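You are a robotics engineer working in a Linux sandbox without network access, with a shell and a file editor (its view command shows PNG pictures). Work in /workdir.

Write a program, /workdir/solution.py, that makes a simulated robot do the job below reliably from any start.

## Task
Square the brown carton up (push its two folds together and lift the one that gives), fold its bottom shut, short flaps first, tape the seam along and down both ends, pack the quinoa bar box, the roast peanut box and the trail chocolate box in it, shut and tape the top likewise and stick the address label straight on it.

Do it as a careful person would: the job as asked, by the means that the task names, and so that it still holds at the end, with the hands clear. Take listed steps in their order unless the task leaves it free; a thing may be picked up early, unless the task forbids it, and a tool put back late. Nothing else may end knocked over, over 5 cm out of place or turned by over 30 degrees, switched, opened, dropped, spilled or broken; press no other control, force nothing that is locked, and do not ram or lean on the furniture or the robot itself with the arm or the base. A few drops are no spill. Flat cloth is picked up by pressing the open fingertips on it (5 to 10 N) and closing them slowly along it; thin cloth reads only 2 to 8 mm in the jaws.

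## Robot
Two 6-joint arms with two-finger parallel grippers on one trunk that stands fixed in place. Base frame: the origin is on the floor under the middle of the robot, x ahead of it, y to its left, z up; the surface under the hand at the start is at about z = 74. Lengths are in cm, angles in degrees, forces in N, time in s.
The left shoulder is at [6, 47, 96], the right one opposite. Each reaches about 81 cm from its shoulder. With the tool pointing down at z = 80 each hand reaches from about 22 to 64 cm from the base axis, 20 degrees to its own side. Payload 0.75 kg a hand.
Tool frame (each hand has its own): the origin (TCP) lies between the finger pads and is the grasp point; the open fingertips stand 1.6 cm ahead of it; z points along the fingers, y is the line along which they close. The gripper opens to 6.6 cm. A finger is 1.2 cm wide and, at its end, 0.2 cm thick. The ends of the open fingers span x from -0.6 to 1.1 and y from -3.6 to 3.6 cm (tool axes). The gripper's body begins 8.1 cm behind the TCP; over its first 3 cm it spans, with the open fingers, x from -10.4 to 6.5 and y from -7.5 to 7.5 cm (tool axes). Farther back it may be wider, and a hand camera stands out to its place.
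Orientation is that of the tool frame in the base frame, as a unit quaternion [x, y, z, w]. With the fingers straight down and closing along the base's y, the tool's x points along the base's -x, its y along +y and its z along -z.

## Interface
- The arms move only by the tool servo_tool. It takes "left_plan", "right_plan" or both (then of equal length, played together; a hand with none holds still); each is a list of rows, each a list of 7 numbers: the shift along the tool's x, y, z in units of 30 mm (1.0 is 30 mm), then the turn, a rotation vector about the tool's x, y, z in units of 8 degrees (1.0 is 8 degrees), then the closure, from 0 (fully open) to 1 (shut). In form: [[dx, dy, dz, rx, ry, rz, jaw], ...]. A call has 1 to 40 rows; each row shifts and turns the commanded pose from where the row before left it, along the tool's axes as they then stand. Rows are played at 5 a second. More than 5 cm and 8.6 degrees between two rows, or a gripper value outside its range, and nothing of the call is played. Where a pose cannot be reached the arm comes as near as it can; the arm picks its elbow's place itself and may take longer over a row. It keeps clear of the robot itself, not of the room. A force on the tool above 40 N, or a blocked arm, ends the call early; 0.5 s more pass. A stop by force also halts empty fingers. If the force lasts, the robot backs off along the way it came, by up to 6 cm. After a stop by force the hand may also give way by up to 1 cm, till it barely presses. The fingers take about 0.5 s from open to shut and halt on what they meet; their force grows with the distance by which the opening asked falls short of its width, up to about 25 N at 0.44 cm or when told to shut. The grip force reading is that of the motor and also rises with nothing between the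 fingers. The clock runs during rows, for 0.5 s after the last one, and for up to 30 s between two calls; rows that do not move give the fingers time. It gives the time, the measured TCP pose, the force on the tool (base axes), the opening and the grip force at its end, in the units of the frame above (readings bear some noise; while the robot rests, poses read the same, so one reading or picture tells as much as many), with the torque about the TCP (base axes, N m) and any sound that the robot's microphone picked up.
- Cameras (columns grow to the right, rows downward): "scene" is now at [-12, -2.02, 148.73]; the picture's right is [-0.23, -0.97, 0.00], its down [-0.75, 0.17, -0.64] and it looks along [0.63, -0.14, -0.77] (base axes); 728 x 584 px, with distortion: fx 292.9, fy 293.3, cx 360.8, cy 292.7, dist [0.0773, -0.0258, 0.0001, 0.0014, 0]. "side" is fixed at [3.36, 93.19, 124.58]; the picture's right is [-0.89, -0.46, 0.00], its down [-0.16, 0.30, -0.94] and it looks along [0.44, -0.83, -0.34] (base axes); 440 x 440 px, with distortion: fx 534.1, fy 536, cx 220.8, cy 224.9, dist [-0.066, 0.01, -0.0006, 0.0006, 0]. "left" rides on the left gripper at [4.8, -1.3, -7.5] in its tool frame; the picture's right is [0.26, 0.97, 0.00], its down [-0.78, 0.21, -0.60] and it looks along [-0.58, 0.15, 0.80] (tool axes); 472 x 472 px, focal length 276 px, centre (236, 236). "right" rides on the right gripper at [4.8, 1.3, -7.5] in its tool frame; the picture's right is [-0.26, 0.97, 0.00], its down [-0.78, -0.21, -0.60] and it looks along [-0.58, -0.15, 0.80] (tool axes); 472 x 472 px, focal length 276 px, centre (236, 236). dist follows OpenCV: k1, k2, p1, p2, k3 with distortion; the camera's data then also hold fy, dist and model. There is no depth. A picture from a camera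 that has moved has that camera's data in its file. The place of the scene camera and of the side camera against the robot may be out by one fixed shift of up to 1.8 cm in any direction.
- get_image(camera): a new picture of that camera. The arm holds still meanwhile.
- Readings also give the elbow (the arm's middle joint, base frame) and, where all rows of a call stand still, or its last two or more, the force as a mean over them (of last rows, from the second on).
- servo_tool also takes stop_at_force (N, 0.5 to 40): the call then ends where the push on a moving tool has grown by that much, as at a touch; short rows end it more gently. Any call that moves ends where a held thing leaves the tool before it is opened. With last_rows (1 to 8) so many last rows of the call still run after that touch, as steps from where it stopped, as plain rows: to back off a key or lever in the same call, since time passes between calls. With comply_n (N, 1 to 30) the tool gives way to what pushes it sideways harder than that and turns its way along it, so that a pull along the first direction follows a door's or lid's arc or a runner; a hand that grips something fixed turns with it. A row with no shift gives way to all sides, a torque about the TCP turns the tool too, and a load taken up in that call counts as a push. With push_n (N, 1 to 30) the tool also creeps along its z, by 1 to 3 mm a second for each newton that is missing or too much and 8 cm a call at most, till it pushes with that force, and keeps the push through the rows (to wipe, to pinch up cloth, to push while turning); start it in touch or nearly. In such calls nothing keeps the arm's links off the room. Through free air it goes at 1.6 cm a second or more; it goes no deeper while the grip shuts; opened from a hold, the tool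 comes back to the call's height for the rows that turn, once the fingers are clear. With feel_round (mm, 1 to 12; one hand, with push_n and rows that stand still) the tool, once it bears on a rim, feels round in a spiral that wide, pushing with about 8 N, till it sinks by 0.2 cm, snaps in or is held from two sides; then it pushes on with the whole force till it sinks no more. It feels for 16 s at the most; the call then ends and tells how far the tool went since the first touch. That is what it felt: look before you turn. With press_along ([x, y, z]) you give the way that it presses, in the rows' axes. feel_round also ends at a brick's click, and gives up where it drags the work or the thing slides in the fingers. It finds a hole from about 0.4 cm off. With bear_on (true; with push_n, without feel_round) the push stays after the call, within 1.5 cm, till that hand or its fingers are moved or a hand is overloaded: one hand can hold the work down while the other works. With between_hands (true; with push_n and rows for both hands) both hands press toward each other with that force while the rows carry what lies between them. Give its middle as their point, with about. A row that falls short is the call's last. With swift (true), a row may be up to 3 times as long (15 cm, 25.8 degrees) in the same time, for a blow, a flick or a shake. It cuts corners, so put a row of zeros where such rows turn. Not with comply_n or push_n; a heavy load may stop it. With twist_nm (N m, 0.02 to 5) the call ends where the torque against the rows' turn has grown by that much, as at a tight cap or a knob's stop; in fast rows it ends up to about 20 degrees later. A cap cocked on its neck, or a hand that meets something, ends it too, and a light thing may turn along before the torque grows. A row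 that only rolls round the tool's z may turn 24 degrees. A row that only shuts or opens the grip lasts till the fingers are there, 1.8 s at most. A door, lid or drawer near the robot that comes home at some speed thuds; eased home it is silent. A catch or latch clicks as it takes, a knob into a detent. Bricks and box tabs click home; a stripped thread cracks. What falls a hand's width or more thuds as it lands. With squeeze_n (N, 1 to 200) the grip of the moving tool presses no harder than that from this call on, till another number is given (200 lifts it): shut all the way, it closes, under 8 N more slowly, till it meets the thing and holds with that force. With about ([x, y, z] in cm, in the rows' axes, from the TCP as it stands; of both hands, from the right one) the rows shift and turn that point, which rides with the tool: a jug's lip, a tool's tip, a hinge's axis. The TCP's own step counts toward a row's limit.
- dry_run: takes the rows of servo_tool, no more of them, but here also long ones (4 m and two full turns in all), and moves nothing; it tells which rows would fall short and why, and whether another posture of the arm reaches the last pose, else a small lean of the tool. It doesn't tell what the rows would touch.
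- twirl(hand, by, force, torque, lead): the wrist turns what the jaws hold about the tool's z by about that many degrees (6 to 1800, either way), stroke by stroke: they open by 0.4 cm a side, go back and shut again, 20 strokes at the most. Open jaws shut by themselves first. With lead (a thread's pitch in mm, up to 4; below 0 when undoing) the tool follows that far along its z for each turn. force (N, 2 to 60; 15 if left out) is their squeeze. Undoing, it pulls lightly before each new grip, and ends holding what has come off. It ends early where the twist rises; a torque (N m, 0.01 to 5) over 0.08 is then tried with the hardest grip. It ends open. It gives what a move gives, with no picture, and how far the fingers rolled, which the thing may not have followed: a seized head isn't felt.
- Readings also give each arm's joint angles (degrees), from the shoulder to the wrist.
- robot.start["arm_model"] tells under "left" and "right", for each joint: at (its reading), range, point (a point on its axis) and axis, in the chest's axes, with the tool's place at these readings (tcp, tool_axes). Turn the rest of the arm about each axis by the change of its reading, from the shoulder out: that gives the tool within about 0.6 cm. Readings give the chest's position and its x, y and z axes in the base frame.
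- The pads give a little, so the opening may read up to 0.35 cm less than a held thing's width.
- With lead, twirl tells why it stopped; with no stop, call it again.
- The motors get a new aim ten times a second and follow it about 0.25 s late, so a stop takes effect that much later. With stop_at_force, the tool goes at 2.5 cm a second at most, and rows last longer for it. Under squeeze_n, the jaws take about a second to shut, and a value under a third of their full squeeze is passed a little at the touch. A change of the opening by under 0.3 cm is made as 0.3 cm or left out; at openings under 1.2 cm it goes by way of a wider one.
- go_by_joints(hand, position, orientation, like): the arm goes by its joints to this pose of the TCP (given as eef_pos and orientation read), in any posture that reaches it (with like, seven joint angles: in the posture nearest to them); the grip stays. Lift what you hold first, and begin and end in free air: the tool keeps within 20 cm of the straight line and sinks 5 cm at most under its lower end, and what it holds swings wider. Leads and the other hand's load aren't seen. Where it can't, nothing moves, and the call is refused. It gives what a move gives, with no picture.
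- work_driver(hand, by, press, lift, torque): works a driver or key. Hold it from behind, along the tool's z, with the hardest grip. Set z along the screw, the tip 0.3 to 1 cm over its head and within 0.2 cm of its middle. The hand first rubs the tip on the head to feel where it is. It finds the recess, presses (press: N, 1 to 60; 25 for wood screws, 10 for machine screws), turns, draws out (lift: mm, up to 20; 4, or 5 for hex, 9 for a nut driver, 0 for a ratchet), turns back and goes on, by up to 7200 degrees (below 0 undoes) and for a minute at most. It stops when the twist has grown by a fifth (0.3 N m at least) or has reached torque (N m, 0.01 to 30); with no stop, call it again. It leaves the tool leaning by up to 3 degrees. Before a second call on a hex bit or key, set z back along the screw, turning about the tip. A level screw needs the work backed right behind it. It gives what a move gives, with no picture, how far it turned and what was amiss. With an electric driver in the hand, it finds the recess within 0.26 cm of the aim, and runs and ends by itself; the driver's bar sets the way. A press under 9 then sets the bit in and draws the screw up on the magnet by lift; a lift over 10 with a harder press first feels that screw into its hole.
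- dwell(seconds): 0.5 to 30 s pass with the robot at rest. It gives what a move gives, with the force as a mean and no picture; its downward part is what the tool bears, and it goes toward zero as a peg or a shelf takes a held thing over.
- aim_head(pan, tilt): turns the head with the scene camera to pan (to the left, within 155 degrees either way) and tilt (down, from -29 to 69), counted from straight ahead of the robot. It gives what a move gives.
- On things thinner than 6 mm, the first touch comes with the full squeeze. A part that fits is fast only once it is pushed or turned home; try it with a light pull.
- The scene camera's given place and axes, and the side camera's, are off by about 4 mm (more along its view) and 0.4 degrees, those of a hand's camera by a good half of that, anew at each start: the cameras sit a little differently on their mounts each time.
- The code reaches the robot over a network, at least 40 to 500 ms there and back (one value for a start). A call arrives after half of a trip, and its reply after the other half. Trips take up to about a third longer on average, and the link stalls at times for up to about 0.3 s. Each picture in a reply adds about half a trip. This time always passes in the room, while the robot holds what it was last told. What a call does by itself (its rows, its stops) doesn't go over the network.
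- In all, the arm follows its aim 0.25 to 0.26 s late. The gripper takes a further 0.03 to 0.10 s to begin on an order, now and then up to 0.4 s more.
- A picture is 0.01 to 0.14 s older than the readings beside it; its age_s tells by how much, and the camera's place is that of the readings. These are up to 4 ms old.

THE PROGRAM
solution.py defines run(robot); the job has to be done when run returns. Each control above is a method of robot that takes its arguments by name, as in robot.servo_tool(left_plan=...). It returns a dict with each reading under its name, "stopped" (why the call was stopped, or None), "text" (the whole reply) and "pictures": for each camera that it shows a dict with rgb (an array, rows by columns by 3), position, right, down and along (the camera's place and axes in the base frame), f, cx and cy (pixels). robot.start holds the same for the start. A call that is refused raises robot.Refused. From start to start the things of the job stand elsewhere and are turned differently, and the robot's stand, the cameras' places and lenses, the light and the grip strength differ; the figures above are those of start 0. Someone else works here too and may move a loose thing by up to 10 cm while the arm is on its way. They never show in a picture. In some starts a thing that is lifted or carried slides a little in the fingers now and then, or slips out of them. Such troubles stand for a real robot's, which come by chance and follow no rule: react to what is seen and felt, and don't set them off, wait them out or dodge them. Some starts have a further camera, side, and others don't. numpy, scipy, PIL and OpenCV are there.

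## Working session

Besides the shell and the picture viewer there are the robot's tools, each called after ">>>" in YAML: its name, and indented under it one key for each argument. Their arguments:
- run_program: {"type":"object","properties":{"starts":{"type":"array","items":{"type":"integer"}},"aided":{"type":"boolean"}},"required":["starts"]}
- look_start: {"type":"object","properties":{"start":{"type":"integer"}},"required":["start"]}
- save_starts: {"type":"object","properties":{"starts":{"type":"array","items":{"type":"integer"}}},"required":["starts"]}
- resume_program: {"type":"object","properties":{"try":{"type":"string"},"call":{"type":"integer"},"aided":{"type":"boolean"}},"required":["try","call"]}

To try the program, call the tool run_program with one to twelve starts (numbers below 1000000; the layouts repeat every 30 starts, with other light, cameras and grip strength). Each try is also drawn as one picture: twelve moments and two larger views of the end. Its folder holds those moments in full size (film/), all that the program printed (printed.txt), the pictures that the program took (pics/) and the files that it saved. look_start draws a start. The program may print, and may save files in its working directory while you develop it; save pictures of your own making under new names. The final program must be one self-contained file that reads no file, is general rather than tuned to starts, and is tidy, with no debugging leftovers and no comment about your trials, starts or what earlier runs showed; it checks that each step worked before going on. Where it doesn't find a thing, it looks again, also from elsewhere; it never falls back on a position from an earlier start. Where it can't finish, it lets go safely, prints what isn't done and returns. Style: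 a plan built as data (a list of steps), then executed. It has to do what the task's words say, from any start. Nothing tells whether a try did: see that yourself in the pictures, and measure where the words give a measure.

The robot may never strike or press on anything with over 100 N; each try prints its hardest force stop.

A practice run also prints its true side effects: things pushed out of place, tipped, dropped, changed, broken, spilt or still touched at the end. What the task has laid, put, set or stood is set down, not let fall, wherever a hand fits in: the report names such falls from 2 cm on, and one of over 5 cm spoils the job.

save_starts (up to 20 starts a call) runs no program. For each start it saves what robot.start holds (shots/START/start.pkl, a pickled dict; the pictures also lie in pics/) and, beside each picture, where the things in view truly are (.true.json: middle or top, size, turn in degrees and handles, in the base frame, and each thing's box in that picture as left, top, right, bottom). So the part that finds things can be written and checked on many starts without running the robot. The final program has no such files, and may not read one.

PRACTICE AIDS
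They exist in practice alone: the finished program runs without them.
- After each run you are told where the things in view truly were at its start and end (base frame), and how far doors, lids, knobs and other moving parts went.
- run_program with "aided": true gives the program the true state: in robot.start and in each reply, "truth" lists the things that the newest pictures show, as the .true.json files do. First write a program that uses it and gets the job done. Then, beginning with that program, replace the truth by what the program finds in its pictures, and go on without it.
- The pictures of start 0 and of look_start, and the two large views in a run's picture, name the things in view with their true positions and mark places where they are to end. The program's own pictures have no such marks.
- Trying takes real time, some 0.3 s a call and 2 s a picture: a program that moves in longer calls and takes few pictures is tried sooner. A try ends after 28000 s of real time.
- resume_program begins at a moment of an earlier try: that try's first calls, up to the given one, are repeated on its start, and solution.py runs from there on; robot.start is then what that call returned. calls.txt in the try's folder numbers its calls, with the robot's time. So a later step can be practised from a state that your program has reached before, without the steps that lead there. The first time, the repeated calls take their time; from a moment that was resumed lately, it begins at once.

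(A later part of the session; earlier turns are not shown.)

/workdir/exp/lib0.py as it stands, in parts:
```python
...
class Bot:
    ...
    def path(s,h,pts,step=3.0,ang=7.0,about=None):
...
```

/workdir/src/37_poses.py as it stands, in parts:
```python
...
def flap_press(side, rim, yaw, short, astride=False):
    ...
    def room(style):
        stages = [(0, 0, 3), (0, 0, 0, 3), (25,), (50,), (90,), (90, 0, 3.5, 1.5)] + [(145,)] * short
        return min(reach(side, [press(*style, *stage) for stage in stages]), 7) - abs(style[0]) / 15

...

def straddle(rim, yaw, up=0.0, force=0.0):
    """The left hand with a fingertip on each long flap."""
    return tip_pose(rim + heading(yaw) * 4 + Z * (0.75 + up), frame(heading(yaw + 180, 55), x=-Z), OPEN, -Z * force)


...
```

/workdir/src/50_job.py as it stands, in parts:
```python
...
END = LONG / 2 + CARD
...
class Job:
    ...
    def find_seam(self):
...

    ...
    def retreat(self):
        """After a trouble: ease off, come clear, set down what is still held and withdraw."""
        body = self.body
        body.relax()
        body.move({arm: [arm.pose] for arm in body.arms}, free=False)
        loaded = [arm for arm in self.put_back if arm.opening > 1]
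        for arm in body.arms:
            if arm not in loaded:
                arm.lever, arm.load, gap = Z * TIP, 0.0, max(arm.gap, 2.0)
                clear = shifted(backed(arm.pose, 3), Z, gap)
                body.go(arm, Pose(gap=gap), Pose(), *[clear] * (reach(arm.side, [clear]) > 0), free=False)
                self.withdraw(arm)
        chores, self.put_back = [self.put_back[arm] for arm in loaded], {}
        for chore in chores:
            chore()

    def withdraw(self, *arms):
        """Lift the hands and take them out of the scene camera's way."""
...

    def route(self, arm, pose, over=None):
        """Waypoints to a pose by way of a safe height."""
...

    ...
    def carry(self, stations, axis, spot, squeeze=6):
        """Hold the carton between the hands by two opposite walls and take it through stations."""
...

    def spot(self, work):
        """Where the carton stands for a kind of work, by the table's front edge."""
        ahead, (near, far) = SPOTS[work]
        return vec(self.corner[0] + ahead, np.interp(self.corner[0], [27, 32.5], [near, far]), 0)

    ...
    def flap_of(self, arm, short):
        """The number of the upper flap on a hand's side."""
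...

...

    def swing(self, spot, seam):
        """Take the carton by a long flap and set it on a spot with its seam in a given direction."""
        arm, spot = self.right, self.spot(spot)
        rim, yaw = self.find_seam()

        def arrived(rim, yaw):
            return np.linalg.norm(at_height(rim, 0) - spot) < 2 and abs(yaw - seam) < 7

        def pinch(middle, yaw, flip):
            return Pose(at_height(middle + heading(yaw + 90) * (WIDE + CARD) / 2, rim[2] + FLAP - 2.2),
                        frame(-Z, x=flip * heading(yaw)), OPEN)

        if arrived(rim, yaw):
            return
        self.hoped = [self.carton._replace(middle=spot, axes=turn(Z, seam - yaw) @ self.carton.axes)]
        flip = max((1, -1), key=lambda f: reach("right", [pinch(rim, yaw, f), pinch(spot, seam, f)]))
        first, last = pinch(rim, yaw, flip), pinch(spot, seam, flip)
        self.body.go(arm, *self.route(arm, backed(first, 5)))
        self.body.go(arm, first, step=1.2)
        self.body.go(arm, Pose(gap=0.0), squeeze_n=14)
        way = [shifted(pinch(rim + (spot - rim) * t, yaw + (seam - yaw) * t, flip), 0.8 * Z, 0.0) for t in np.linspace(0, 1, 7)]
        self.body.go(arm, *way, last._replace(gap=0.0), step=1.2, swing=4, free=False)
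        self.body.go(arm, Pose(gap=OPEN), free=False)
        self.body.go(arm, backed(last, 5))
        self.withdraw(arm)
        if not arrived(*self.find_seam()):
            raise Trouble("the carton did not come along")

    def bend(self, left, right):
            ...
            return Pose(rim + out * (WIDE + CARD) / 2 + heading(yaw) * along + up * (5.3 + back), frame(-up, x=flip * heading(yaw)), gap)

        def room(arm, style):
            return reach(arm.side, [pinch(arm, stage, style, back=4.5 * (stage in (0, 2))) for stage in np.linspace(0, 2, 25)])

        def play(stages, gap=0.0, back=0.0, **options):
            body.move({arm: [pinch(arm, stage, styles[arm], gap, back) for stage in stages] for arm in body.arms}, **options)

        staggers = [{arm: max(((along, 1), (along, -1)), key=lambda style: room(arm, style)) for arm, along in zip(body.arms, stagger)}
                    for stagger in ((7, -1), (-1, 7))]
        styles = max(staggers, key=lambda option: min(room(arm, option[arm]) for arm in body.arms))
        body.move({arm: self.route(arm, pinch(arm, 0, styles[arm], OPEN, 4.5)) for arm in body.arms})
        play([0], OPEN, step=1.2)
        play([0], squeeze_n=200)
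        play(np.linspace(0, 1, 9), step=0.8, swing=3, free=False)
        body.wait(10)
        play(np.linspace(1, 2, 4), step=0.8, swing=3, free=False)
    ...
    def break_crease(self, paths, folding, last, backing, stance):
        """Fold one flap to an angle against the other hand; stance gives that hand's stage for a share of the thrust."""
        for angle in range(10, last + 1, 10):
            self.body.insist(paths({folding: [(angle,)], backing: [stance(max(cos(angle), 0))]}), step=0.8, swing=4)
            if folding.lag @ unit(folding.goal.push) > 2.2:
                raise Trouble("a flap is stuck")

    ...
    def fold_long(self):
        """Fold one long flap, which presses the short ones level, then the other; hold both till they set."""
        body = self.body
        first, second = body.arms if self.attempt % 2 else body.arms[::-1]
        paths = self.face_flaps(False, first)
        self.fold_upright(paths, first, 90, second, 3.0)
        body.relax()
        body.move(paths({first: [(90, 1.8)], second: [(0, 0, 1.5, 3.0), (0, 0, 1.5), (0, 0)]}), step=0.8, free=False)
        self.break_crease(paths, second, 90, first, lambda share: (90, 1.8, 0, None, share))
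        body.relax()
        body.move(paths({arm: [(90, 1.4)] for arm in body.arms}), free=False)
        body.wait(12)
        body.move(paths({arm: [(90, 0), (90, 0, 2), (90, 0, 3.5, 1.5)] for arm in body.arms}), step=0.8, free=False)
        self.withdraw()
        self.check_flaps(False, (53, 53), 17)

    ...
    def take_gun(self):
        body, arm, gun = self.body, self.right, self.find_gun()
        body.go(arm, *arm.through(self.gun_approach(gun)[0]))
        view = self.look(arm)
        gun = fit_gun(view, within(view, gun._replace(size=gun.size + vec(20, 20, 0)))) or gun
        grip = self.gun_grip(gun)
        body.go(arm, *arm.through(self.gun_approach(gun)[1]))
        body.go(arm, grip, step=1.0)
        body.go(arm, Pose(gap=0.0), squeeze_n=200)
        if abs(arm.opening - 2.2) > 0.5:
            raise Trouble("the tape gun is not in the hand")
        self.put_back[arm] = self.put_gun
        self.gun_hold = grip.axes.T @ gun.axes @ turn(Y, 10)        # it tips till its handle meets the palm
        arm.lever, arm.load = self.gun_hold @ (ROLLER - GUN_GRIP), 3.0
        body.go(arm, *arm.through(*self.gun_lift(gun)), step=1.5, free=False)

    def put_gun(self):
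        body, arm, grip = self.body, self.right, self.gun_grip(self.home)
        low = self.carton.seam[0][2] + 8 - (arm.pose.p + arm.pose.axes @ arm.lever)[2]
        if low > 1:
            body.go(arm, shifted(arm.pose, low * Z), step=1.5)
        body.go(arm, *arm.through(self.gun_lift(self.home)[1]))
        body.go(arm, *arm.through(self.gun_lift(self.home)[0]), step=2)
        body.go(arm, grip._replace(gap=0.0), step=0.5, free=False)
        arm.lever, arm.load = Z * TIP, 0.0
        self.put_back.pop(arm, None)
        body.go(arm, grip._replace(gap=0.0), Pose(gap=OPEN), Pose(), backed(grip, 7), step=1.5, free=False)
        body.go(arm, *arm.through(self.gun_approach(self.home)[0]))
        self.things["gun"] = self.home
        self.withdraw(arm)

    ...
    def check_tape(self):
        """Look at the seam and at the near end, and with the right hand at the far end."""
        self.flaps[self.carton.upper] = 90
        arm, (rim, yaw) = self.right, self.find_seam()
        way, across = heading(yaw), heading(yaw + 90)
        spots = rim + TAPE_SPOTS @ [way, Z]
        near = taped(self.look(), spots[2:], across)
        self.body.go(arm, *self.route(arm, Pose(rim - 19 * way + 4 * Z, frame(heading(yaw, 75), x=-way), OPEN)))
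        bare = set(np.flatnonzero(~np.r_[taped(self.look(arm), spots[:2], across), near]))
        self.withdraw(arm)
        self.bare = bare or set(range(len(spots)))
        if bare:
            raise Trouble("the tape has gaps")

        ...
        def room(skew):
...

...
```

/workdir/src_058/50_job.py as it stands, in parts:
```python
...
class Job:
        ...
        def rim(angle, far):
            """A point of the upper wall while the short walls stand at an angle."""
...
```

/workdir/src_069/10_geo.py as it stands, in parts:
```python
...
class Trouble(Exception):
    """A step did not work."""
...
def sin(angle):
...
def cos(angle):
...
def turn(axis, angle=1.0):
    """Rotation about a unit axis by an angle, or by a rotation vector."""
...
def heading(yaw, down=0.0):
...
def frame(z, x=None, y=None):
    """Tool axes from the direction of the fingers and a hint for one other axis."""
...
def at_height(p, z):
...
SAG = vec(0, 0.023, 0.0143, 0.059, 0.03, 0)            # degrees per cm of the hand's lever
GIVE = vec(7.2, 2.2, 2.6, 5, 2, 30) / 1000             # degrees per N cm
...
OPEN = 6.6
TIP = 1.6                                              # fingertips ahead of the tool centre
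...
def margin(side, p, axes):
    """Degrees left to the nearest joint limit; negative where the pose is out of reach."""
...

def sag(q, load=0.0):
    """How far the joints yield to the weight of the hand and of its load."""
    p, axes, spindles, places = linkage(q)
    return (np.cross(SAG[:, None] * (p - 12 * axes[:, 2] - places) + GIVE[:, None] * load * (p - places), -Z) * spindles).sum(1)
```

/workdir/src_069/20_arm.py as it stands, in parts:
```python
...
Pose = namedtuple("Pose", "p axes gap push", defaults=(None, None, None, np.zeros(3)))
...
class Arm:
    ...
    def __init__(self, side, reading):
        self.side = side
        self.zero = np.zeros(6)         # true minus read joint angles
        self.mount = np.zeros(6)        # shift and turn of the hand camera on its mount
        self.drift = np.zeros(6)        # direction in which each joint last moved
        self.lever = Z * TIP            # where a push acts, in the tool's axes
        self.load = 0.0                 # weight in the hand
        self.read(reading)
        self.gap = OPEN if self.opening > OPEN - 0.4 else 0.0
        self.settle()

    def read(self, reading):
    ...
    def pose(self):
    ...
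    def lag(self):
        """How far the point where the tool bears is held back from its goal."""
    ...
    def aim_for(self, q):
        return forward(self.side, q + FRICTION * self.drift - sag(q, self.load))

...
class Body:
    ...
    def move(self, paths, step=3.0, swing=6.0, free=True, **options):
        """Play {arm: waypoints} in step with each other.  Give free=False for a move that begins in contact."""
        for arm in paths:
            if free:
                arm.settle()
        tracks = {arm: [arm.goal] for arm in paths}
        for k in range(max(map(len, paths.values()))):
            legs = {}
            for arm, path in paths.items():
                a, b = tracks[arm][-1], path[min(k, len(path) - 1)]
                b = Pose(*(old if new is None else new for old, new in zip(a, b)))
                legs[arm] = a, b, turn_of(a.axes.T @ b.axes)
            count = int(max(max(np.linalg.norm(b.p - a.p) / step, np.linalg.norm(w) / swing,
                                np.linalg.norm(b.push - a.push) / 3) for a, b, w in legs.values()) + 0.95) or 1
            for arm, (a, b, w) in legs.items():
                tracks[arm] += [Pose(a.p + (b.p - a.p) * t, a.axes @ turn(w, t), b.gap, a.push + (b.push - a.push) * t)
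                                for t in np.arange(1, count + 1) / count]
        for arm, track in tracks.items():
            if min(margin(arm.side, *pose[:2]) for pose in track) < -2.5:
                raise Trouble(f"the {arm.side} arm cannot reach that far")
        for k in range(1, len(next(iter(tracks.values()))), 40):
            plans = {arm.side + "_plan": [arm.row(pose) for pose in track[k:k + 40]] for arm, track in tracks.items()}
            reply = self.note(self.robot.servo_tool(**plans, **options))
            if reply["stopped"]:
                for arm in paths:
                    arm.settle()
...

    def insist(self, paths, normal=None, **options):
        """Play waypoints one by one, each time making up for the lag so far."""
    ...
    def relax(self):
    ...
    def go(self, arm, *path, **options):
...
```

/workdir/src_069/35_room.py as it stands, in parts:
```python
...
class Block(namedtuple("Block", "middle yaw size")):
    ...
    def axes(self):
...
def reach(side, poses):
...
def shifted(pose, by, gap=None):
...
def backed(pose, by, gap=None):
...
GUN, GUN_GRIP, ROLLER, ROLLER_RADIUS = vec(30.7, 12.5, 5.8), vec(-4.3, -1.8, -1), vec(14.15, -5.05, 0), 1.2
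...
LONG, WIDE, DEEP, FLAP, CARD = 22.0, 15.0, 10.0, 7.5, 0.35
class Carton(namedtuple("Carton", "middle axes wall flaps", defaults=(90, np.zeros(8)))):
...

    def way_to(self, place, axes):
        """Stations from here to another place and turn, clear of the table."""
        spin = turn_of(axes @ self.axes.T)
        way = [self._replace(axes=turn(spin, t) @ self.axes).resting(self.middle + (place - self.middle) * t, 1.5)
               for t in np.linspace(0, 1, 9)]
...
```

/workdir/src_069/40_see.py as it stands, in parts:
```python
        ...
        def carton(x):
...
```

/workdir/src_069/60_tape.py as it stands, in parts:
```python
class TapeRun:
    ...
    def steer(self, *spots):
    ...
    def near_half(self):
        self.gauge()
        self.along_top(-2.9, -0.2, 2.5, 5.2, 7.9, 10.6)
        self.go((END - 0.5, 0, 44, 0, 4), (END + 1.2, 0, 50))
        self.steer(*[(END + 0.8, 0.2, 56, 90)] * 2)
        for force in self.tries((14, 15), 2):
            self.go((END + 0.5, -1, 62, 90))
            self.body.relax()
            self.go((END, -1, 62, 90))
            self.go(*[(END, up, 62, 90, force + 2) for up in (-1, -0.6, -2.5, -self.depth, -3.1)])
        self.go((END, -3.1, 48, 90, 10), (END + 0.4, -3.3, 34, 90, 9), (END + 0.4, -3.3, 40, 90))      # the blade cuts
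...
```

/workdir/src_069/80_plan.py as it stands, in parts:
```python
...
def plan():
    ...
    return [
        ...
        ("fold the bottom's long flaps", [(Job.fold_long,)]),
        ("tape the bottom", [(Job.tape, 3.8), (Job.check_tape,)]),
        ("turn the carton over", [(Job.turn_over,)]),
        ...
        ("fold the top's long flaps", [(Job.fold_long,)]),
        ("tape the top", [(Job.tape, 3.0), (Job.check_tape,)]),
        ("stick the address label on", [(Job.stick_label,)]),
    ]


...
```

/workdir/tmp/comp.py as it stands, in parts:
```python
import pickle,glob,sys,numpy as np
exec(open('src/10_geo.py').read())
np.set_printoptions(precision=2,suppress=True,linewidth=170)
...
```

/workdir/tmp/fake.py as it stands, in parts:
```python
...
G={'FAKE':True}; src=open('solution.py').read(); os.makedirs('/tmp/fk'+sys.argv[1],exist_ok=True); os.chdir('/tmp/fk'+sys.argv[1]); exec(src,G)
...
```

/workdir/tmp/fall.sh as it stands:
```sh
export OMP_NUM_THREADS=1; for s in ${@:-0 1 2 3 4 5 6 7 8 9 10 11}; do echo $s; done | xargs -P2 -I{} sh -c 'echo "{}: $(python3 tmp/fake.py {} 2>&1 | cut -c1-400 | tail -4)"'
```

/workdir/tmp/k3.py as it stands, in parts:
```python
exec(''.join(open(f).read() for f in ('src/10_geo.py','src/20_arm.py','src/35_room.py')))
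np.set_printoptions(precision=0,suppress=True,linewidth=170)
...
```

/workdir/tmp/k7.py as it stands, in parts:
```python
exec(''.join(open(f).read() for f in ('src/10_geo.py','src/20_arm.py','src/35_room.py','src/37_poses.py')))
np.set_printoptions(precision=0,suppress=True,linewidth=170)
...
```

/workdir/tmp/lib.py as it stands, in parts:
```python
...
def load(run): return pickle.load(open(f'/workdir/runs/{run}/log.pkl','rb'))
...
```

View /workdir/tmp/t.png

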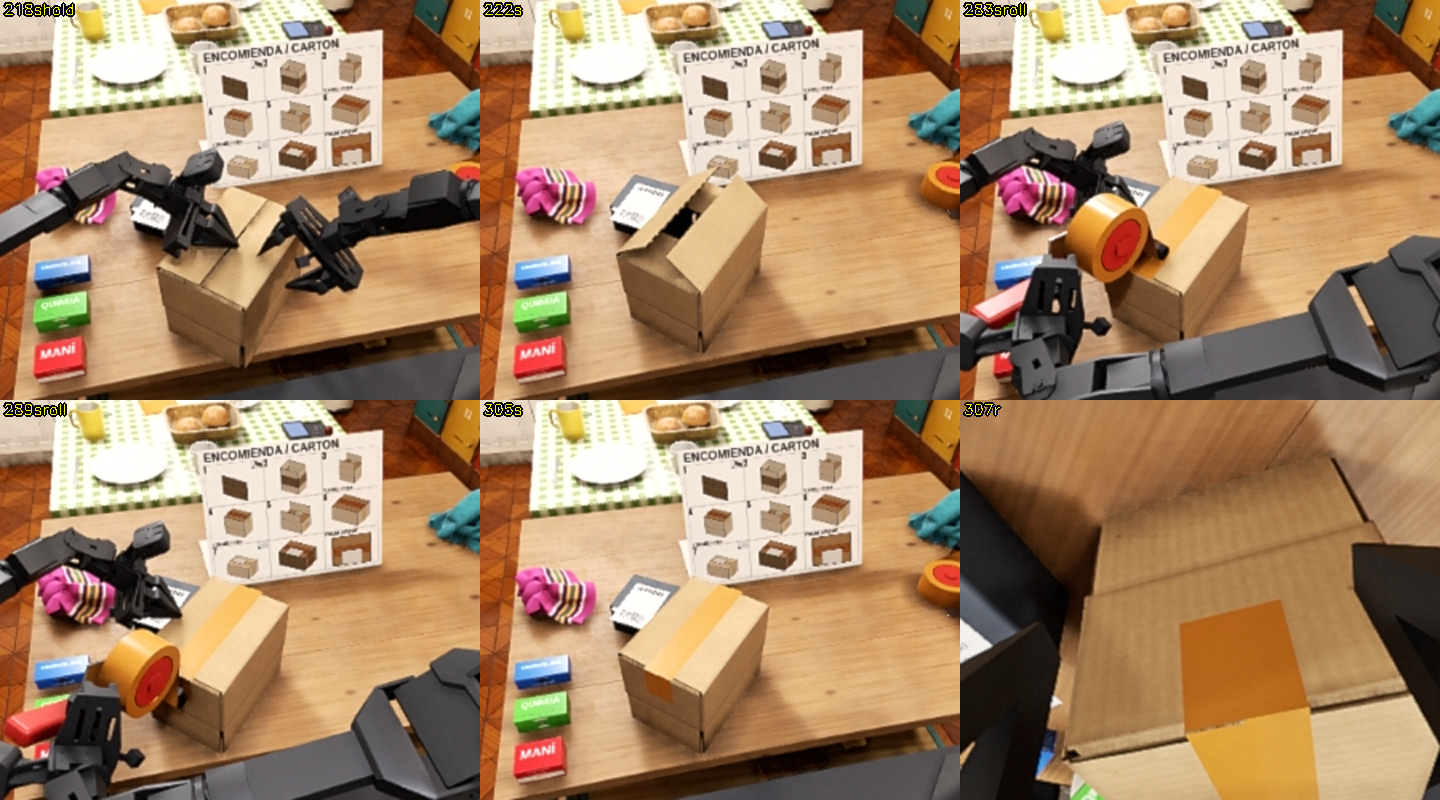

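```bash
cd /workdir && python3 - <<'E'
def sub(p,*pairs):
    s=open(p).read()
    for a,b in zip(pairs[::2],pairs[1::2]):
        assert s.count(a)==1,(p,a,s.count(a)); s=s.replace(a,b)
    open(p,'w').write(s)
open('tmp/sub.py','w').write('''def sub(p,*pairs):
    s=open(p).read()
    for a,b in zip(pairs[::2],pairs[1::2]):
        assert s.count(a)==1,(p,a,s.count(a)); s=s.replace(a,b)
    open(p,'w').write(s)
def cut(p,a,b,new):
    s=open(p).read(); i=s.index(a); j=s.index(b,i) if b else len(s); open(p,'w').write(s[:i]+new+s[j:])
''')
sub('src/20_arm.py' if 'def sag' in open('src/20_arm.py').read() else 'src/10_geo.py',
'''def sag(q, load=0.0):
    """How far the joints yield to the weight of the hand and of its load."""''','''def sag(q):
    """How far the joints yield to the weight of the hand."""''',
"(np.cross(SAG[:, None] * (p - 12 * axes[:, 2] - places) + GIVE[:, None] * load * (p - places), -Z) * spindles).sum(1)","SAG * (np.cross(p - 12 * axes[:, 2] - places, -Z) * spindles).sum(1)")
sub('src/20_arm.py',"        self.load = 0.0                 # weight in the hand\n","","sag(q, self.load)","sag(q)",
"""            if min(margin(arm.side, *pose[:2]) for pose in track) < -2.5:""","""            if reach(arm.side, track) < min(reach(arm.side, [arm.pose, arm.goal]) - 1, -2.5):""")
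sub('src/37_poses.py',"(50,), (90,), (90, 0, 3.5, 1.5)]","(50, 0, 2.5), (50,), (90,)]")
sub('src/50_job.py',"arm.lever, arm.load, gap = Z * TIP, 0.0, max(arm.gap, 2.0)","arm.lever, gap = Z * TIP, max(arm.gap, 2.0)",
"arm.lever, arm.load = self.gun_hold @ (ROLLER - GUN_GRIP), 3.0","arm.lever = self.gun_hold @ (ROLLER - GUN_GRIP)",
"arm.lever, arm.load = Z * TIP, 0.0","arm.lever = Z * TIP",
"Pose(rim - 19 * way + 4 * Z, frame(heading(yaw, 75), x=-way), OPEN)","Pose(rim - 18 * way + 3 * Z, frame(-Z + 0.25 * X, x=-way), OPEN)",
'''        for angle in range(10, last + 1, 10):
            self.body.insist(''','''        for angle in range(10, last + 1, 10):
            folding.strain[0] *= np.interp(angle, [50, 70], [1, 0])      # the soft waist would shoot ahead as the flap gives
            self.body.insist(''',
"[(90, 0), (90, 0, 2), (90, 0, 3.5, 1.5)]","[(90, 0), (75, 0), (60, 0), (50, 0, 0.5), (50, 0, 2.5)]",
'''    def spot(self, work):''','''    def shift_back(self, spot, seam):
        """If the carton has strayed from its spot, bring it back between the hands."""
        (rim, yaw), spot = self.find_seam(), self.spot(spot)
        if np.linalg.norm(at_height(rim, 0) - spot) > 3 or abs(yaw - seam) > 9:
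            self.carry(self.carton.way_to(spot, turn(Z, seam - yaw) @ self.carton.axes, 0.3), Y, np.zeros(3))

    def spot(self, work):''')
sub('src/35_room.py',"def way_to(self, place, axes):","def way_to(self, place, axes, lift=1.5):","* t, 1.5)","* t, lift)")
sub('src/60_tape.py',"-2.9, -0.2, 2.5, 5.2, 7.9, 10.6)","-2.9, -0.3, 2.3, 4.9, 7.5, 10.0)",
'''        self.steer(*[(END + 0.8, 0.2, 56, 90)] * 2)''','''        self.steer(*[(END + 0.8, 0, 56, 90)] * 2)''',
'''            self.go((END + 0.5, -1, 62, 90))
            self.body.relax()
            self.go((END, -1, 62, 90))
            self.go(*[(END, up, 62, 90, force + 2) for up in (-1, -0.6, -2.5, -self.depth, -3.1)])''',
'''            self.go((END + 0.5, -1.5, 62, 90))
            top = -1.5 + np.clip(self.arm.lag[2], -1, 0.5)
            self.body.relax()
            self.go((END, top, 62, 90))
            self.go(*[(END, up, 62, 90, force + 2) for up in (top, -self.depth, -3.1)])''')
sub('src/80_plan.py','''[(Job.tape, 3.8), (Job.check_tape,)]''','''[(Job.shift_back, "taping", 136), (Job.tape, 3.6), (Job.check_tape,)]''',
'''[(Job.tape, 3.0), (Job.check_tape,)]''','''[(Job.shift_back, "taping", 136), (Job.tape, 3.0), (Job.check_tape,)]''')
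E
cat tmp/fake.py; sh tmp/fall.sh
```

```text
# kinematic stand-in: fake.py [start]
import sys,pickle,numpy as np,os,io,contextlib,json,glob
from scipy.spatial.transform import Rotation as Rot
G={'FAKE':True}; src=open('solution.py').read(); os.makedirs('/tmp/fk'+sys.argv[1],exist_ok=True); os.chdir('/tmp/fk'+sys.argv[1]); exec(src,G)
class F:
    class Refused(Exception): pass
    def __init__(s,r):
        s.start=dict(r); s.r=dict(r); s.c={}; s.d={}
        for i,h in enumerate(('left','right')):
            q=np.delete(r[h+'_joint angles'],2); s.d[h]=G['SNAP']['arms'][i]['drift'] if G['SNAP'] else np.zeros(6); s.c[h]=G['SNAP']['arms'][i]['aim'] if G['SNAP'] else G['forward'](h,q-G['sag'](q))
    def servo_tool(s,**k):
        for h in('left','right'):
            for row in k.get(h+'_plan',[]):
                p,R=s.c[h]; row=np.array(row)
                if not k.get('swift') and(np.linalg.norm(row[:3])*3>5 or np.linalg.norm(row[3:6])*8>8.6): print('!! long row',row)
                s.c[h]=p+R@row[:3]*3,R@Rot.from_rotvec(np.radians(row[3:6]*8)).as_matrix(); q=G['inverse'](h,*s.c[h]); q=q+G['sag'](q)
                old=np.delete(s.r[h+'_joint angles'],2); q=np.clip(old,q-G['FRICTION'],q+G['FRICTION'])
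                if abs(q-old).max()>30: print('!! jump',h,old.round(),q.round())
                s.r[h+'_joint angles']=list(np.insert(q,2,0)); s.r[h+'_opening']=6.6*(1-row[6])
        s.r['stopped']=None
        if k.get('squeeze_n')==12: s.r['left_opening']=4.8
        if k.get('squeeze_n')==200: s.r['right_opening']=2.2
        s.r['heard']='rip, rip'
        return dict(s.r)
    def get_image(s,camera): return dict(pictures={camera:dict(rgb=np.zeros((8,8,3),np.uint8),f=1,cx=1,cy=1,position=[0,0,0],right=[1,0,0],down=[0,1,0],along=[0,0,1])})
    def dwell(s,**k): return dict(s.r)
    aim_head=dwell
if G['SNAP']: r=dict(G['SNAP']['reading'],text='')
else:
    s=sys.argv[1]; r=pickle.load(open(f'/workdir/shots/{s}/start.pkl','rb')); r['text']=''; r['truth']=[t for f in glob.glob(f'/workdir/shots/{s}/pics/*.true.json') for t in json.load(open(f))['things']]
if not G['SNAP'] and not any('gun' in t['name'] for t in r['truth']): r['truth'].append(dict(name='red tape gun',centre=[57,-66,76.9],yaw=0,size=[30.7,12.5,5.8],handles=[[48,-68,76.9]]))
if not G['SNAP'] and not any('brown carton'==t['name'] for t in r['truth']): r['truth']+=[dict(name='brown carton',centre=[48,-26,74.2],yaw=-88,tilt=0)]
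T={t['name']:t for t in r['truth']}; G['T']=T
exec("""
def _blk(t): return Block(vec(*t['centre']), t['yaw'], vec(*t['size']))
CORNER = vec(32.5 if T['quinoa bar box']['centre'][0] > 38 else 27, 35.5 if T['roast peanut box']['centre'][1] > 7 else 25.5, TABLE)
W = {k: _blk(T[k]) for k in BOXES}; c = T['brown carton']; a = heading(c['yaw']); W['c'] = Carton(c['centre'] + 7.5 * a, np.column_stack([a, Z, np.cross(a, Z)]), 2); N = [0]
solve_errors = lambda v: (np.zeros((3, 12)), 999, 999); find_corner = lambda v: CORNER; within = lambda *a: np.ones((8, 8), bool)
fit_box = lambda v, n, r: W[n]; fit_gun = lambda *a: _blk(T['red tape gun']); cover = lambda *a: 99; printed_on = lambda *a: True
fit_label = lambda *a: None if JOB.left.gap == 0 else Block(vec(*T['address label']['centre']), T['address label']['yaw'] + 90, LABEL)
fit_held_gun = lambda v, m, A: (m, A, 9); taped = lambda v, s, a: np.ones(len(s), bool)
def fit_carton(v, gs, *a):
    who = [f.name for f in traceback.extract_stack()]; g = W['c']
    if 'draw_flat' in who:
        N[0] += 1
        if N[0] > 1: a = heading(-94); g = Carton(JOB.flat_spot() + 18.5 * a, np.column_stack([a, Z, np.cross(a, Z)]), 2)
    elif 'square_up' in who: w = 25 if g.wall < 9 else 88; g = g._replace(wall=w, middle=g.middle + g.axes[:, 0] * 7.5 * (cos(w) - cos(g.wall)))
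    elif not gs[-1].lying: g = gs[-1]
    W['c'] = g = g.resting(g.middle); return g, .5
hook(Job, 'slide_box', lambda r, s, n, goal: W.__setitem__(n, W[n]._replace(middle=goal)))
def moved(r, s, pose): n = min(BOXES, key=lambda n: np.linalg.norm(W[n].middle - LAST[0].p)); W[n] = Block(at_height(pose.p, W[n].middle[2]), -90, W[n].size)
LAST = [0]; hook(Job, 'take_box', lambda r, *a: LAST.__setitem__(0, r)); hook(Job, 'set_down', moved)
Arm.lag = property(lambda s: np.zeros(3)); Arm.stiffen = lambda *a: 0; WARN = {}
def row(a, pose):
    pts = hand_points(pose); J = JOB
    for k, b in [('table', TABLETOP), ('platform', TRUNK)] + [(k, J.things[k]) for k in ('feeder',) if k in J.things] + [('board', Block(CORNER + vec(52, -62, 15), 0, vec(20, 46, 30)))]:
        d = b.distance(pts).min()
        if d < (-0.1 if k == 'table' else 1.0) and d < WARN.get((J.robot.step, a.side, k), 9): WARN[J.robot.step, a.side, k] = round(float(d), 1)
hook(Arm, 'row', None, row)
""",G)
o=io.StringIO()
with contextlib.redirect_stdout(o): G['run'](F(r))
print(o.getvalue()[:600].strip(),G['WARN'] or '')
if 'TROUBLE' in o.getvalue(): print(next(l for l in open('notes.txt') if 'TROUBLE' in l))
1:   File "/workdir/tmp/fake.py", line 33, in <module>
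    T={t['name']:t for t in r['truth']}; G['T']=T
                            ~^^^^^^^^^
KeyError: 'truth'
0:   File "/workdir/tmp/fake.py", line 33, in <module>
    T={t['name']:t for t in r['truth']}; G['T']=T
                            ~^^^^^^^^^
KeyError: 'truth'
3:   File "/workdir/tmp/fake.py", line 33, in <module>
    T={t['name']:t for t in r['truth']}; G['T']=T
                            ~^^^^^^^^^
KeyError: 'truth'
2:   File "/workdir/tmp/fake.py", line 33, in <module>
    T={t['name']:t for t in r['truth']}; G['T']=T
                            ~^^^^^^^^^
KeyError: 'truth'
4:   File "/workdir/tmp/fake.py", line 33, in <module>
    T={t['name']:t for t in r['truth']}; G['T']=T
                            ~^^^^^^^^^
KeyError: 'truth'
5:   File "/workdir/tmp/fake.py", line 33, in <module>
    T={t['name']:t for t in r['truth']}; G['T']=T
                            ~^^^^^^^^^
KeyError: 'truth'
6:   File "/workdir/tmp/fake.py", line 33, in <module>
    T={t['name']:t for t in r['truth']}; G['T']=T
                            ~^^^^^^^^^
KeyError: 'truth'
7:   File "/workdir/tmp/fake.py", line 33, in <module>
    T={t['name']:t for t in r['truth']}; G['T']=T
                            ~^^^^^^^^^
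KeyError: 'truth'
9:   File "/workdir/tmp/fake.py", line 33, in <module>
    T={t['name']:t for t in r['truth']}; G['T']=T
                            ~^^^^^^^^^
KeyError: 'truth'
8:   File "/workdir/tmp/fake.py", line 33, in <module>
    T={t['name']:t for t in r['truth']}; G['T']=T
                            ~^^^^^^^^^
KeyError: 'truth'
10:   File "/workdir/tmp/fake.py", line 33, in <module>
    T={t['name']:t for t in r['truth']}; G['T']=T
                            ~^^^^^^^^^
KeyError: 'truth'
11:   File "/workdir/tmp/fake.py", line 33, in <module>
    T={t['name']:t for t in r['truth']}; G['T']=T
                            ~^^^^^^^^^
KeyError: 'truth'
```

```bash
cd /workdir && python3 - <<'E'
import sys; sys.path.insert(0,'tmp'); from sub import *
sub('tmp/fake.py',"src=open('solution.py').read()","src=''.join(open(f).read() for f in sorted(glob.glob('src/[0-8]*.py')))+open('src/dev_pre.py').read()+'SNAP=None\\n'+open('src/dev_post.py').read()+open('exp/all.py').read()",
"    elif not gs[-1].lying: g = gs[-1]\n","    elif not gs[-1].lying: g = gs[-1]\n    if 'fold_long' in who and 'check_flaps' in who: g = g._replace(middle=g.middle + OFF)\n",
"G['T']=T","G['T']=T; G['OFF']=np.array(eval(os.environ.get('OFF','0,0,0')))")
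E
cat exp/all.py; sh tmp/fall.sh 0 1 3 7; OFF=5,4,0 sh tmp/fall.sh 0 1 3 7;  OFF=-3,-4,0 sh tmp/fall.sh 0 1 3 7
```

```text
def dev(job):
    steps(job, int(FROM) if SNAP else 0)
0: end at call 498 21 stick_label {('11 turn_over', 'right', 'platform'): 0.3}
1: end at call 522 21 stick_label 
3: end at call 500 21 stick_label 
7: end at call 499 21 stick_label 
1: GAVE UP tape the bottom the left hand cannot follow the carton
end at call 225 10 check_tape 
#202 TROUBLE the left hand cannot follow the carton [('carry_out', ''), ('shift_back', ''), ('carry', '')] L lag[0. 0. 0.] F[-1. -0.  0.] R lag[0. 0. 0.] F[0. 0. 0.]
3: GAVE UP tape the bottom the left hand cannot follow the carton
end at call 219 10 check_tape 
#196 TROUBLE the left hand cannot follow the carton [('carry_out', ''), ('shift_back', ''), ('carry', '')] L lag[0. 0. 0.] F[-0. -0.  1.] R lag[0. 0. 0.] F[ 0.  0. -0.]
0: GAVE UP tape the top the left hand cannot follow the carton
end at call 451 20 check_tape {('11 turn_over', 'right', 'platform'): 0.3}
#428 TROUBLE the left hand cannot follow the carton [('carry_out', ''), ('shift_back', ''), ('carry', '')] L lag[0. 0. 0.] F[1. 1. 1.] R lag[0. 0. 0.] F[ 0. -0.  0.]
7: GAVE UP tape the bottom the left hand cannot follow the carton
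end at call 219 10 check_tape 
#196 TROUBLE the left hand cannot follow the carton [('carry_out', ''), ('shift_back', ''), ('carry', '')] L lag[0. 0. 0.] F[ 1.  0. -0.] R lag[0. 0. 0.] F[-0. -1.  0.]
1: GAVE UP tape the top the left hand cannot follow the carton
end at call 475 20 check_tape 
#452 TROUBLE the left hand cannot follow the carton [('carry_out', ''), ('shift_back', ''), ('carry', '')] L lag[0. 0. 0.] F[-1. -0.  0.] R lag[0. 0. 0.] F[0. 0. 0.]
0: end at call 512 21 stick_label {('10 check_tape', 'right', 'platform'): 0.9, ('11 turn_over', 'right', 'platform'): 0.3, ('20 check_tape', 'right', 'platform'): -1.3}
3: GAVE UP tape the top the left hand cannot follow the carton
end at call 451 20 check_tape 
#428 TROUBLE the left hand cannot follow the carton [('carry_out', ''), ('shift_back', ''), ('carry', '')] L lag[0. 0. 0.] F[-0. -0.  1.] R lag[0. 0. 0.] F[ 0.  0. -0.]
7: GAVE UP tape the top the left hand cannot follow the carton
end at call 451 20 check_tape 
#428 TROUBLE the left hand cannot follow the carton [('carry_out', ''), ('shift_back', ''), ('carry', '')] L lag[0. 0. 0.] F[ 1.  0. -0.] R lag[0. 0. 0.] F[-0. -1.  0.]
```

```bash
cd /workdir && python3 - <<'E'
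import sys; sys.path.insert(0,'tmp'); from sub import *
cut('src/50_job.py','    def shift_back','    def spot(self, work)','')
sub('src/35_room.py',"def way_to(self, place, axes, lift=1.5):","def way_to(self, place, axes):","* t, lift)","* t, 1.5)")
sub('src/37_poses.py','def straddle(','''def flap_pinch(side, rim, yaw, angle, flip, along=0.0):
    """A hand pinching the edge of the long flap on one side."""
    out = heading(yaw - 90 if side == "left" else yaw + 90)
    up = Z * cos(angle) - out * sin(angle)
    return Pose(rim + out * (WIDE + CARD) / 2 + heading(yaw) * along + up * (FLAP - 2.2), frame(-up, x=flip * heading(yaw)), 0.0)


def straddle(''')
cut('src/50_job.py','    def swing(','        def room(arm, style)','''    def swing(self, spot, seam, slack=2.0):
        """Take the carton by a long flap and set it on a spot with its seam in a given direction."""
        body, arm, (rim, yaw) = self.body, self.right, self.find_seam()
        spot, angles = at_height(self.spot(spot), rim[2]), {hand.side: self.carton.flaps[self.flap_of(hand, False)] for hand in body.arms}
        side, gap = ("right", OPEN) if angles["right"] < 25 else ("left", 3.0)

        def arrived(rim, yaw):
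            return np.linalg.norm(rim - spot) < slack and abs(yaw - seam) < 3.5 * slack

        def way(flip):
            return [flap_pinch(side, rim + (spot - rim) * t, yaw + (seam - yaw) * t, angles[side], flip) for t in np.linspace(0, 1, 7)]

        if arrived(rim, yaw) or angles[side] > 70:
            return
        poses = max(map(way, (1, -1)), key=partial(reach, "right"))
        body.go(arm, *self.route(arm, backed(poses[0], 5, gap)))
        body.go(arm, poses[0]._replace(gap=gap), step=1.2)
        body.go(arm, Pose(gap=0.0), squeeze_n=14)
        self.hoped = [self.carton._replace(middle=spot, axes=turn(Z, seam - yaw) @ self.carton.axes)]
        body.go(arm, *[shifted(pose, 0.8 * Z) for pose in poses], poses[-1], step=1.2, swing=4, free=False)
        body.go(arm, Pose(gap=gap), free=False)
        body.go(arm, backed(poses[-1], 5, gap))
        self.withdraw(arm)
        if not arrived(*self.find_seam()):
            raise Trouble("the carton did not come along")

    def bend(self, left, right):
        """Pinch each long flap at a first angle, hold it at a second till it sets and let go at a third."""
        body, (rim, yaw) = self.body, self.find_seam()
        angles = {self.left: left, self.right: right}

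        def pinch(arm, stage, style, gap=0.0, back=0.0):
            return backed(flap_pinch(arm.side, rim, yaw, np.interp(stage, [0, 1, 2], angles[arm]), *style), back, gap)

''')
sub('src/50_job.py',"max(((along, 1), (along, -1)), key","max(((1, along), (-1, along)), key")
s=open('src/80_plan.py').read().replace('(Job.shift_back, "taping", 136)','(Job.swing, "taping", 136, 3.5)'); open('src/80_plan.py','w').write(s)
E
sh tmp/fall.sh 0 1 3 7; OFF=5,4,0 sh tmp/fall.sh 0 1 3 7;  OFF=-3,-4,0 sh tmp/fall.sh 0 1 3 7;  python3 tmp/mk.py part 069_start0 9 9-21
```

```text
1: end at call 522 21 stick_label 
0: end at call 498 21 stick_label {('11 turn_over', 'right', 'platform'): 0.3}
3: end at call 500 21 stick_label 
7: end at call 499 21 stick_label 
0: GAVE UP tape the bottom the right arm cannot reach that far
end at call 223 10 check_tape 
#197 TROUBLE the right arm cannot reach that far [('carry_out', ''), ('swing', ''), ('go', '')] L lag[0. 0. 0.] F[1. 1. 1.] R lag[0. 0. 0.] F[ 0. -0.  0.]
1: GAVE UP tape the top the right arm cannot reach that far
end at call 477 20 check_tape 
#205 TROUBLE the right arm cannot reach that far [('carry_out', ''), ('swing', ''), ('go', '')] L lag[0. 0. 0.] F[-1. -0.  0.] R lag[0. 0. 0.] F[0. 0. 0.]
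3: GAVE UP tape the top the right arm cannot reach that far
end at call 453 20 check_tape 
#199 TROUBLE the right arm cannot reach that far [('carry_out', ''), ('swing', ''), ('go', '')] L lag[0. 0. 0.] F[-0. -0.  1.] R lag[0. 0. 0.] F[ 0.  0. -0.]
7: GAVE UP tape the top the right arm cannot reach that far
end at call 453 20 check_tape 
#199 TROUBLE the right arm cannot reach that far [('carry_out', ''), ('swing', ''), ('go', '')] L lag[0. 0. 0.] F[ 1.  0. -0.] R lag[0. 0. 0.] F[-0. -1.  0.]
1: GAVE UP tape the bottom the right arm cannot reach that far
end at call 225 10 check_tape 
#202 TROUBLE the right arm cannot reach that far [('carry_out', ''), ('swing', ''), ('go', '')] L lag[0. 0. 0.] F[-1. -0.  0.] R lag[0. 0. 0.] F[0. 0. 0.]
0: GAVE UP tape the bottom the right arm cannot reach that far
end at call 219 10 check_tape 
#196 TROUBLE the right arm cannot reach that far [('carry_out', ''), ('swing', ''), ('go', '')] L lag[0. 0. 0.] F[1. 1. 1.] R lag[0. 0. 0.] F[ 0. -0.  0.]
3: GAVE UP tape the bottom the right arm cannot reach that far
end at call 219 10 check_tape 
#196 TROUBLE the right arm cannot reach that far [('carry_out', ''), ('swing', ''), ('go', '')] L lag[0. 0. 0.] F[-0. -0.  1.] R lag[0. 0. 0.] F[ 0.  0. -0.]
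7: GAVE UP tape the bottom the right arm cannot reach that far
end at call 219 10 check_tape 
#196 TROUBLE the right arm cannot reach that far [('carry_out', ''), ('swing', ''), ('go', '')] L lag[0. 0. 0.] F[ 1.  0. -0.] R lag[0. 0. 0.] F[-0. -1.  0.]
resume 069_start0 call 194
```

```bash
cd /workdir && python3 - <<'E'
import sys; sys.path.insert(0,'tmp'); from sub import *
sub('src/37_poses.py',"angle, flip, along=0.0):","angle, flip, along=0.0, skew=0.0):","frame(-up, x=flip * heading(yaw)), 0.0)","\n                frame(-up, x=flip * heading(yaw)) @ turn(Y, skew), 0.0)")
s=open('src/37_poses.py').read().replace("2.2), \n","2.2),\n"); open('src/37_poses.py','w').write(s)
sub('src/50_job.py','''        def way(flip):
            return [flap_pinch(side, rim + (spot - rim) * t, yaw + (seam - yaw) * t, angles[side], flip) for t in np.linspace(0, 1, 7)]
''','''        def way(flip, skew):
            return [flap_pinch(side, rim + (spot - rim) * t, yaw + (seam - yaw) * t, angles[side], flip, 0, skew) for t in np.linspace(0, 1, 7)]

        def room(style):
            return min(reach("right", [backed(pose, back) for pose in way(*style) for back in (0, 5)]), 6) - abs(style[1]) / 10
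''','''max(map(way, (1, -1)), key=partial(reach, "right"))''','''way(*max(product((1, -1), range(-30, 31, 10)), key=room))''')
E
sh tmp/fall.sh 0 1 ; OFF=5,4,0 sh tmp/fall.sh 0 1 3 7;  OFF=-3,-4,0 sh tmp/fall.sh 0 1 3 7;  python3 tmp/mk.py part 069_start0 9 9-21
```

```text
0: end at call 498 21 stick_label {('11 turn_over', 'right', 'platform'): 0.3}
1: end at call 522 21 stick_label 
0: end at call 517 21 stick_label {('11 turn_over', 'right', 'platform'): 0.3}
1: end at call 538 21 stick_label 
3: end at call 516 21 stick_label 
7: end at call 515 21 stick_label 
0: end at call 516 21 stick_label {('11 turn_over', 'right', 'platform'): 0.3}
1: end at call 541 21 stick_label 
3: end at call 519 21 stick_label 
7: end at call 518 21 stick_label 
resume 069_start0 call 194
```

>>> resume_program:
  try: "069_start0"
  call: 194
  aided: true

```text
start 0: the program ran to its end; ended at 1616 s after 411 calls; force stops 0; side effects: none; picture: runs/071_start0/film.png
truly, at the start (base frame, cm): brown carton middle [43.7, -30.6, 74.2], turned -99.0 degrees; quinoa bar box middle [35.8, -8.7, 75.9], turned -24.0 degrees; brown carton inside top [39.3, -29.9, 81.8], turned -99.0 degrees; roast peanut box middle [36.1, 1.1, 76.0], turned 1.0 degrees; trail chocolate box middle [47.6, -3.7, 75.5], turned -84.0 degrees; address label middle [59.8, -2.3, 81.5], turned -124.0 degrees; brown carton left bottom flap middle [35.9, -25.8, 74.8], turned to 0.0 degrees (shut 90.0, open 0.0); brown carton front bottom flap middle [35.0, -29.2, 74.2], turned to 0.0 degrees (shut 90.0, open 0.0); brown carton left wall middle [44.3, -27.1, 74.8], turned to 2.0 degrees (shut 90.0, open 0.0); brown carton back bottom flap middle [32.7, -44.0, 75.1], turned to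 0.0 degrees (shut 90.0, open 0.0); brown carton back wall middle [41.4, -45.4, 75.1], turned to 178.0 degrees (shut 90.0, open 0.0); brown carton left top flap middle [52.7, -28.4, 74.8], turned to 0.0 degrees (shut 90.0, open 0.0); brown carton front top flap middle [52.5, -31.9, 74.2], turned to 0.0 degrees (shut 90.0, open 0.0); brown carton back top flap middle [50.2, -46.7, 75.1], turned to 0.0 degrees (shut 90.0, open 0.0)
truly, at the end (base frame, cm): brown carton middle [32.0, -19.8, 79.2], turned 139.0 degrees; quinoa bar box middle [34.5, -13.3, 76.5], turned -131.0 degrees; roast peanut box middle [38.8, -16.9, 76.6], turned -133.0 degrees; trail chocolate box middle [37.3, -15.1, 80.0], turned -133.0 degrees; address label middle [38.8, -11.9, 84.5], turned -131.0 degrees; red tape gun middle [53.7, -71.0, 76.9], turned -12.0 degrees
truly, parts that move: brown carton left bottom flap turns from 90 (shut) to 0 (open) degrees: 0 at the start, 0 to 90.2 on the way, 89.7 at the end; brown carton front bottom flap turns from 90 (shut) to 0 (open) degrees: 0 at the start, -1 to 90.3 on the way, 90 at the end; brown carton left wall turns from 90 (shut) to 0 (open) degrees: 2 at the start, 2 to 92.1 on the way, 91.6 at the end; brown carton back bottom flap turns from 90 (shut) to 0 (open) degrees: 0 at the start, 0 to 90.3 on the way, 90 at the end; brown carton back wall turns from 90 (shut) to 0 (open) degrees: 178 at the start, 87.9 to 178 on the way, 88.4 at the end; brown carton left top flap turns from 90 (shut) to 0 (open) degrees: 0 at the start, 0 to 146.3 on the way, 90 at the end; brown carton front top flap turns from 90 (shut) to 0 (open) degrees: 0 at the start, -70.5 to 90.4 on the way, 90.2 at the end; brown carton back top flap turns from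 90 (shut) to 0 (open) degrees: 0 at the start, -14.4 to 90.3 on the way, 90.3 at the end
#350 13 pack TROUBLE the move was stopped: stopped in row 4 (left hand): the held thing left the tool; the commanded pose is now the measured one
end at call 605 21 stick_label
```

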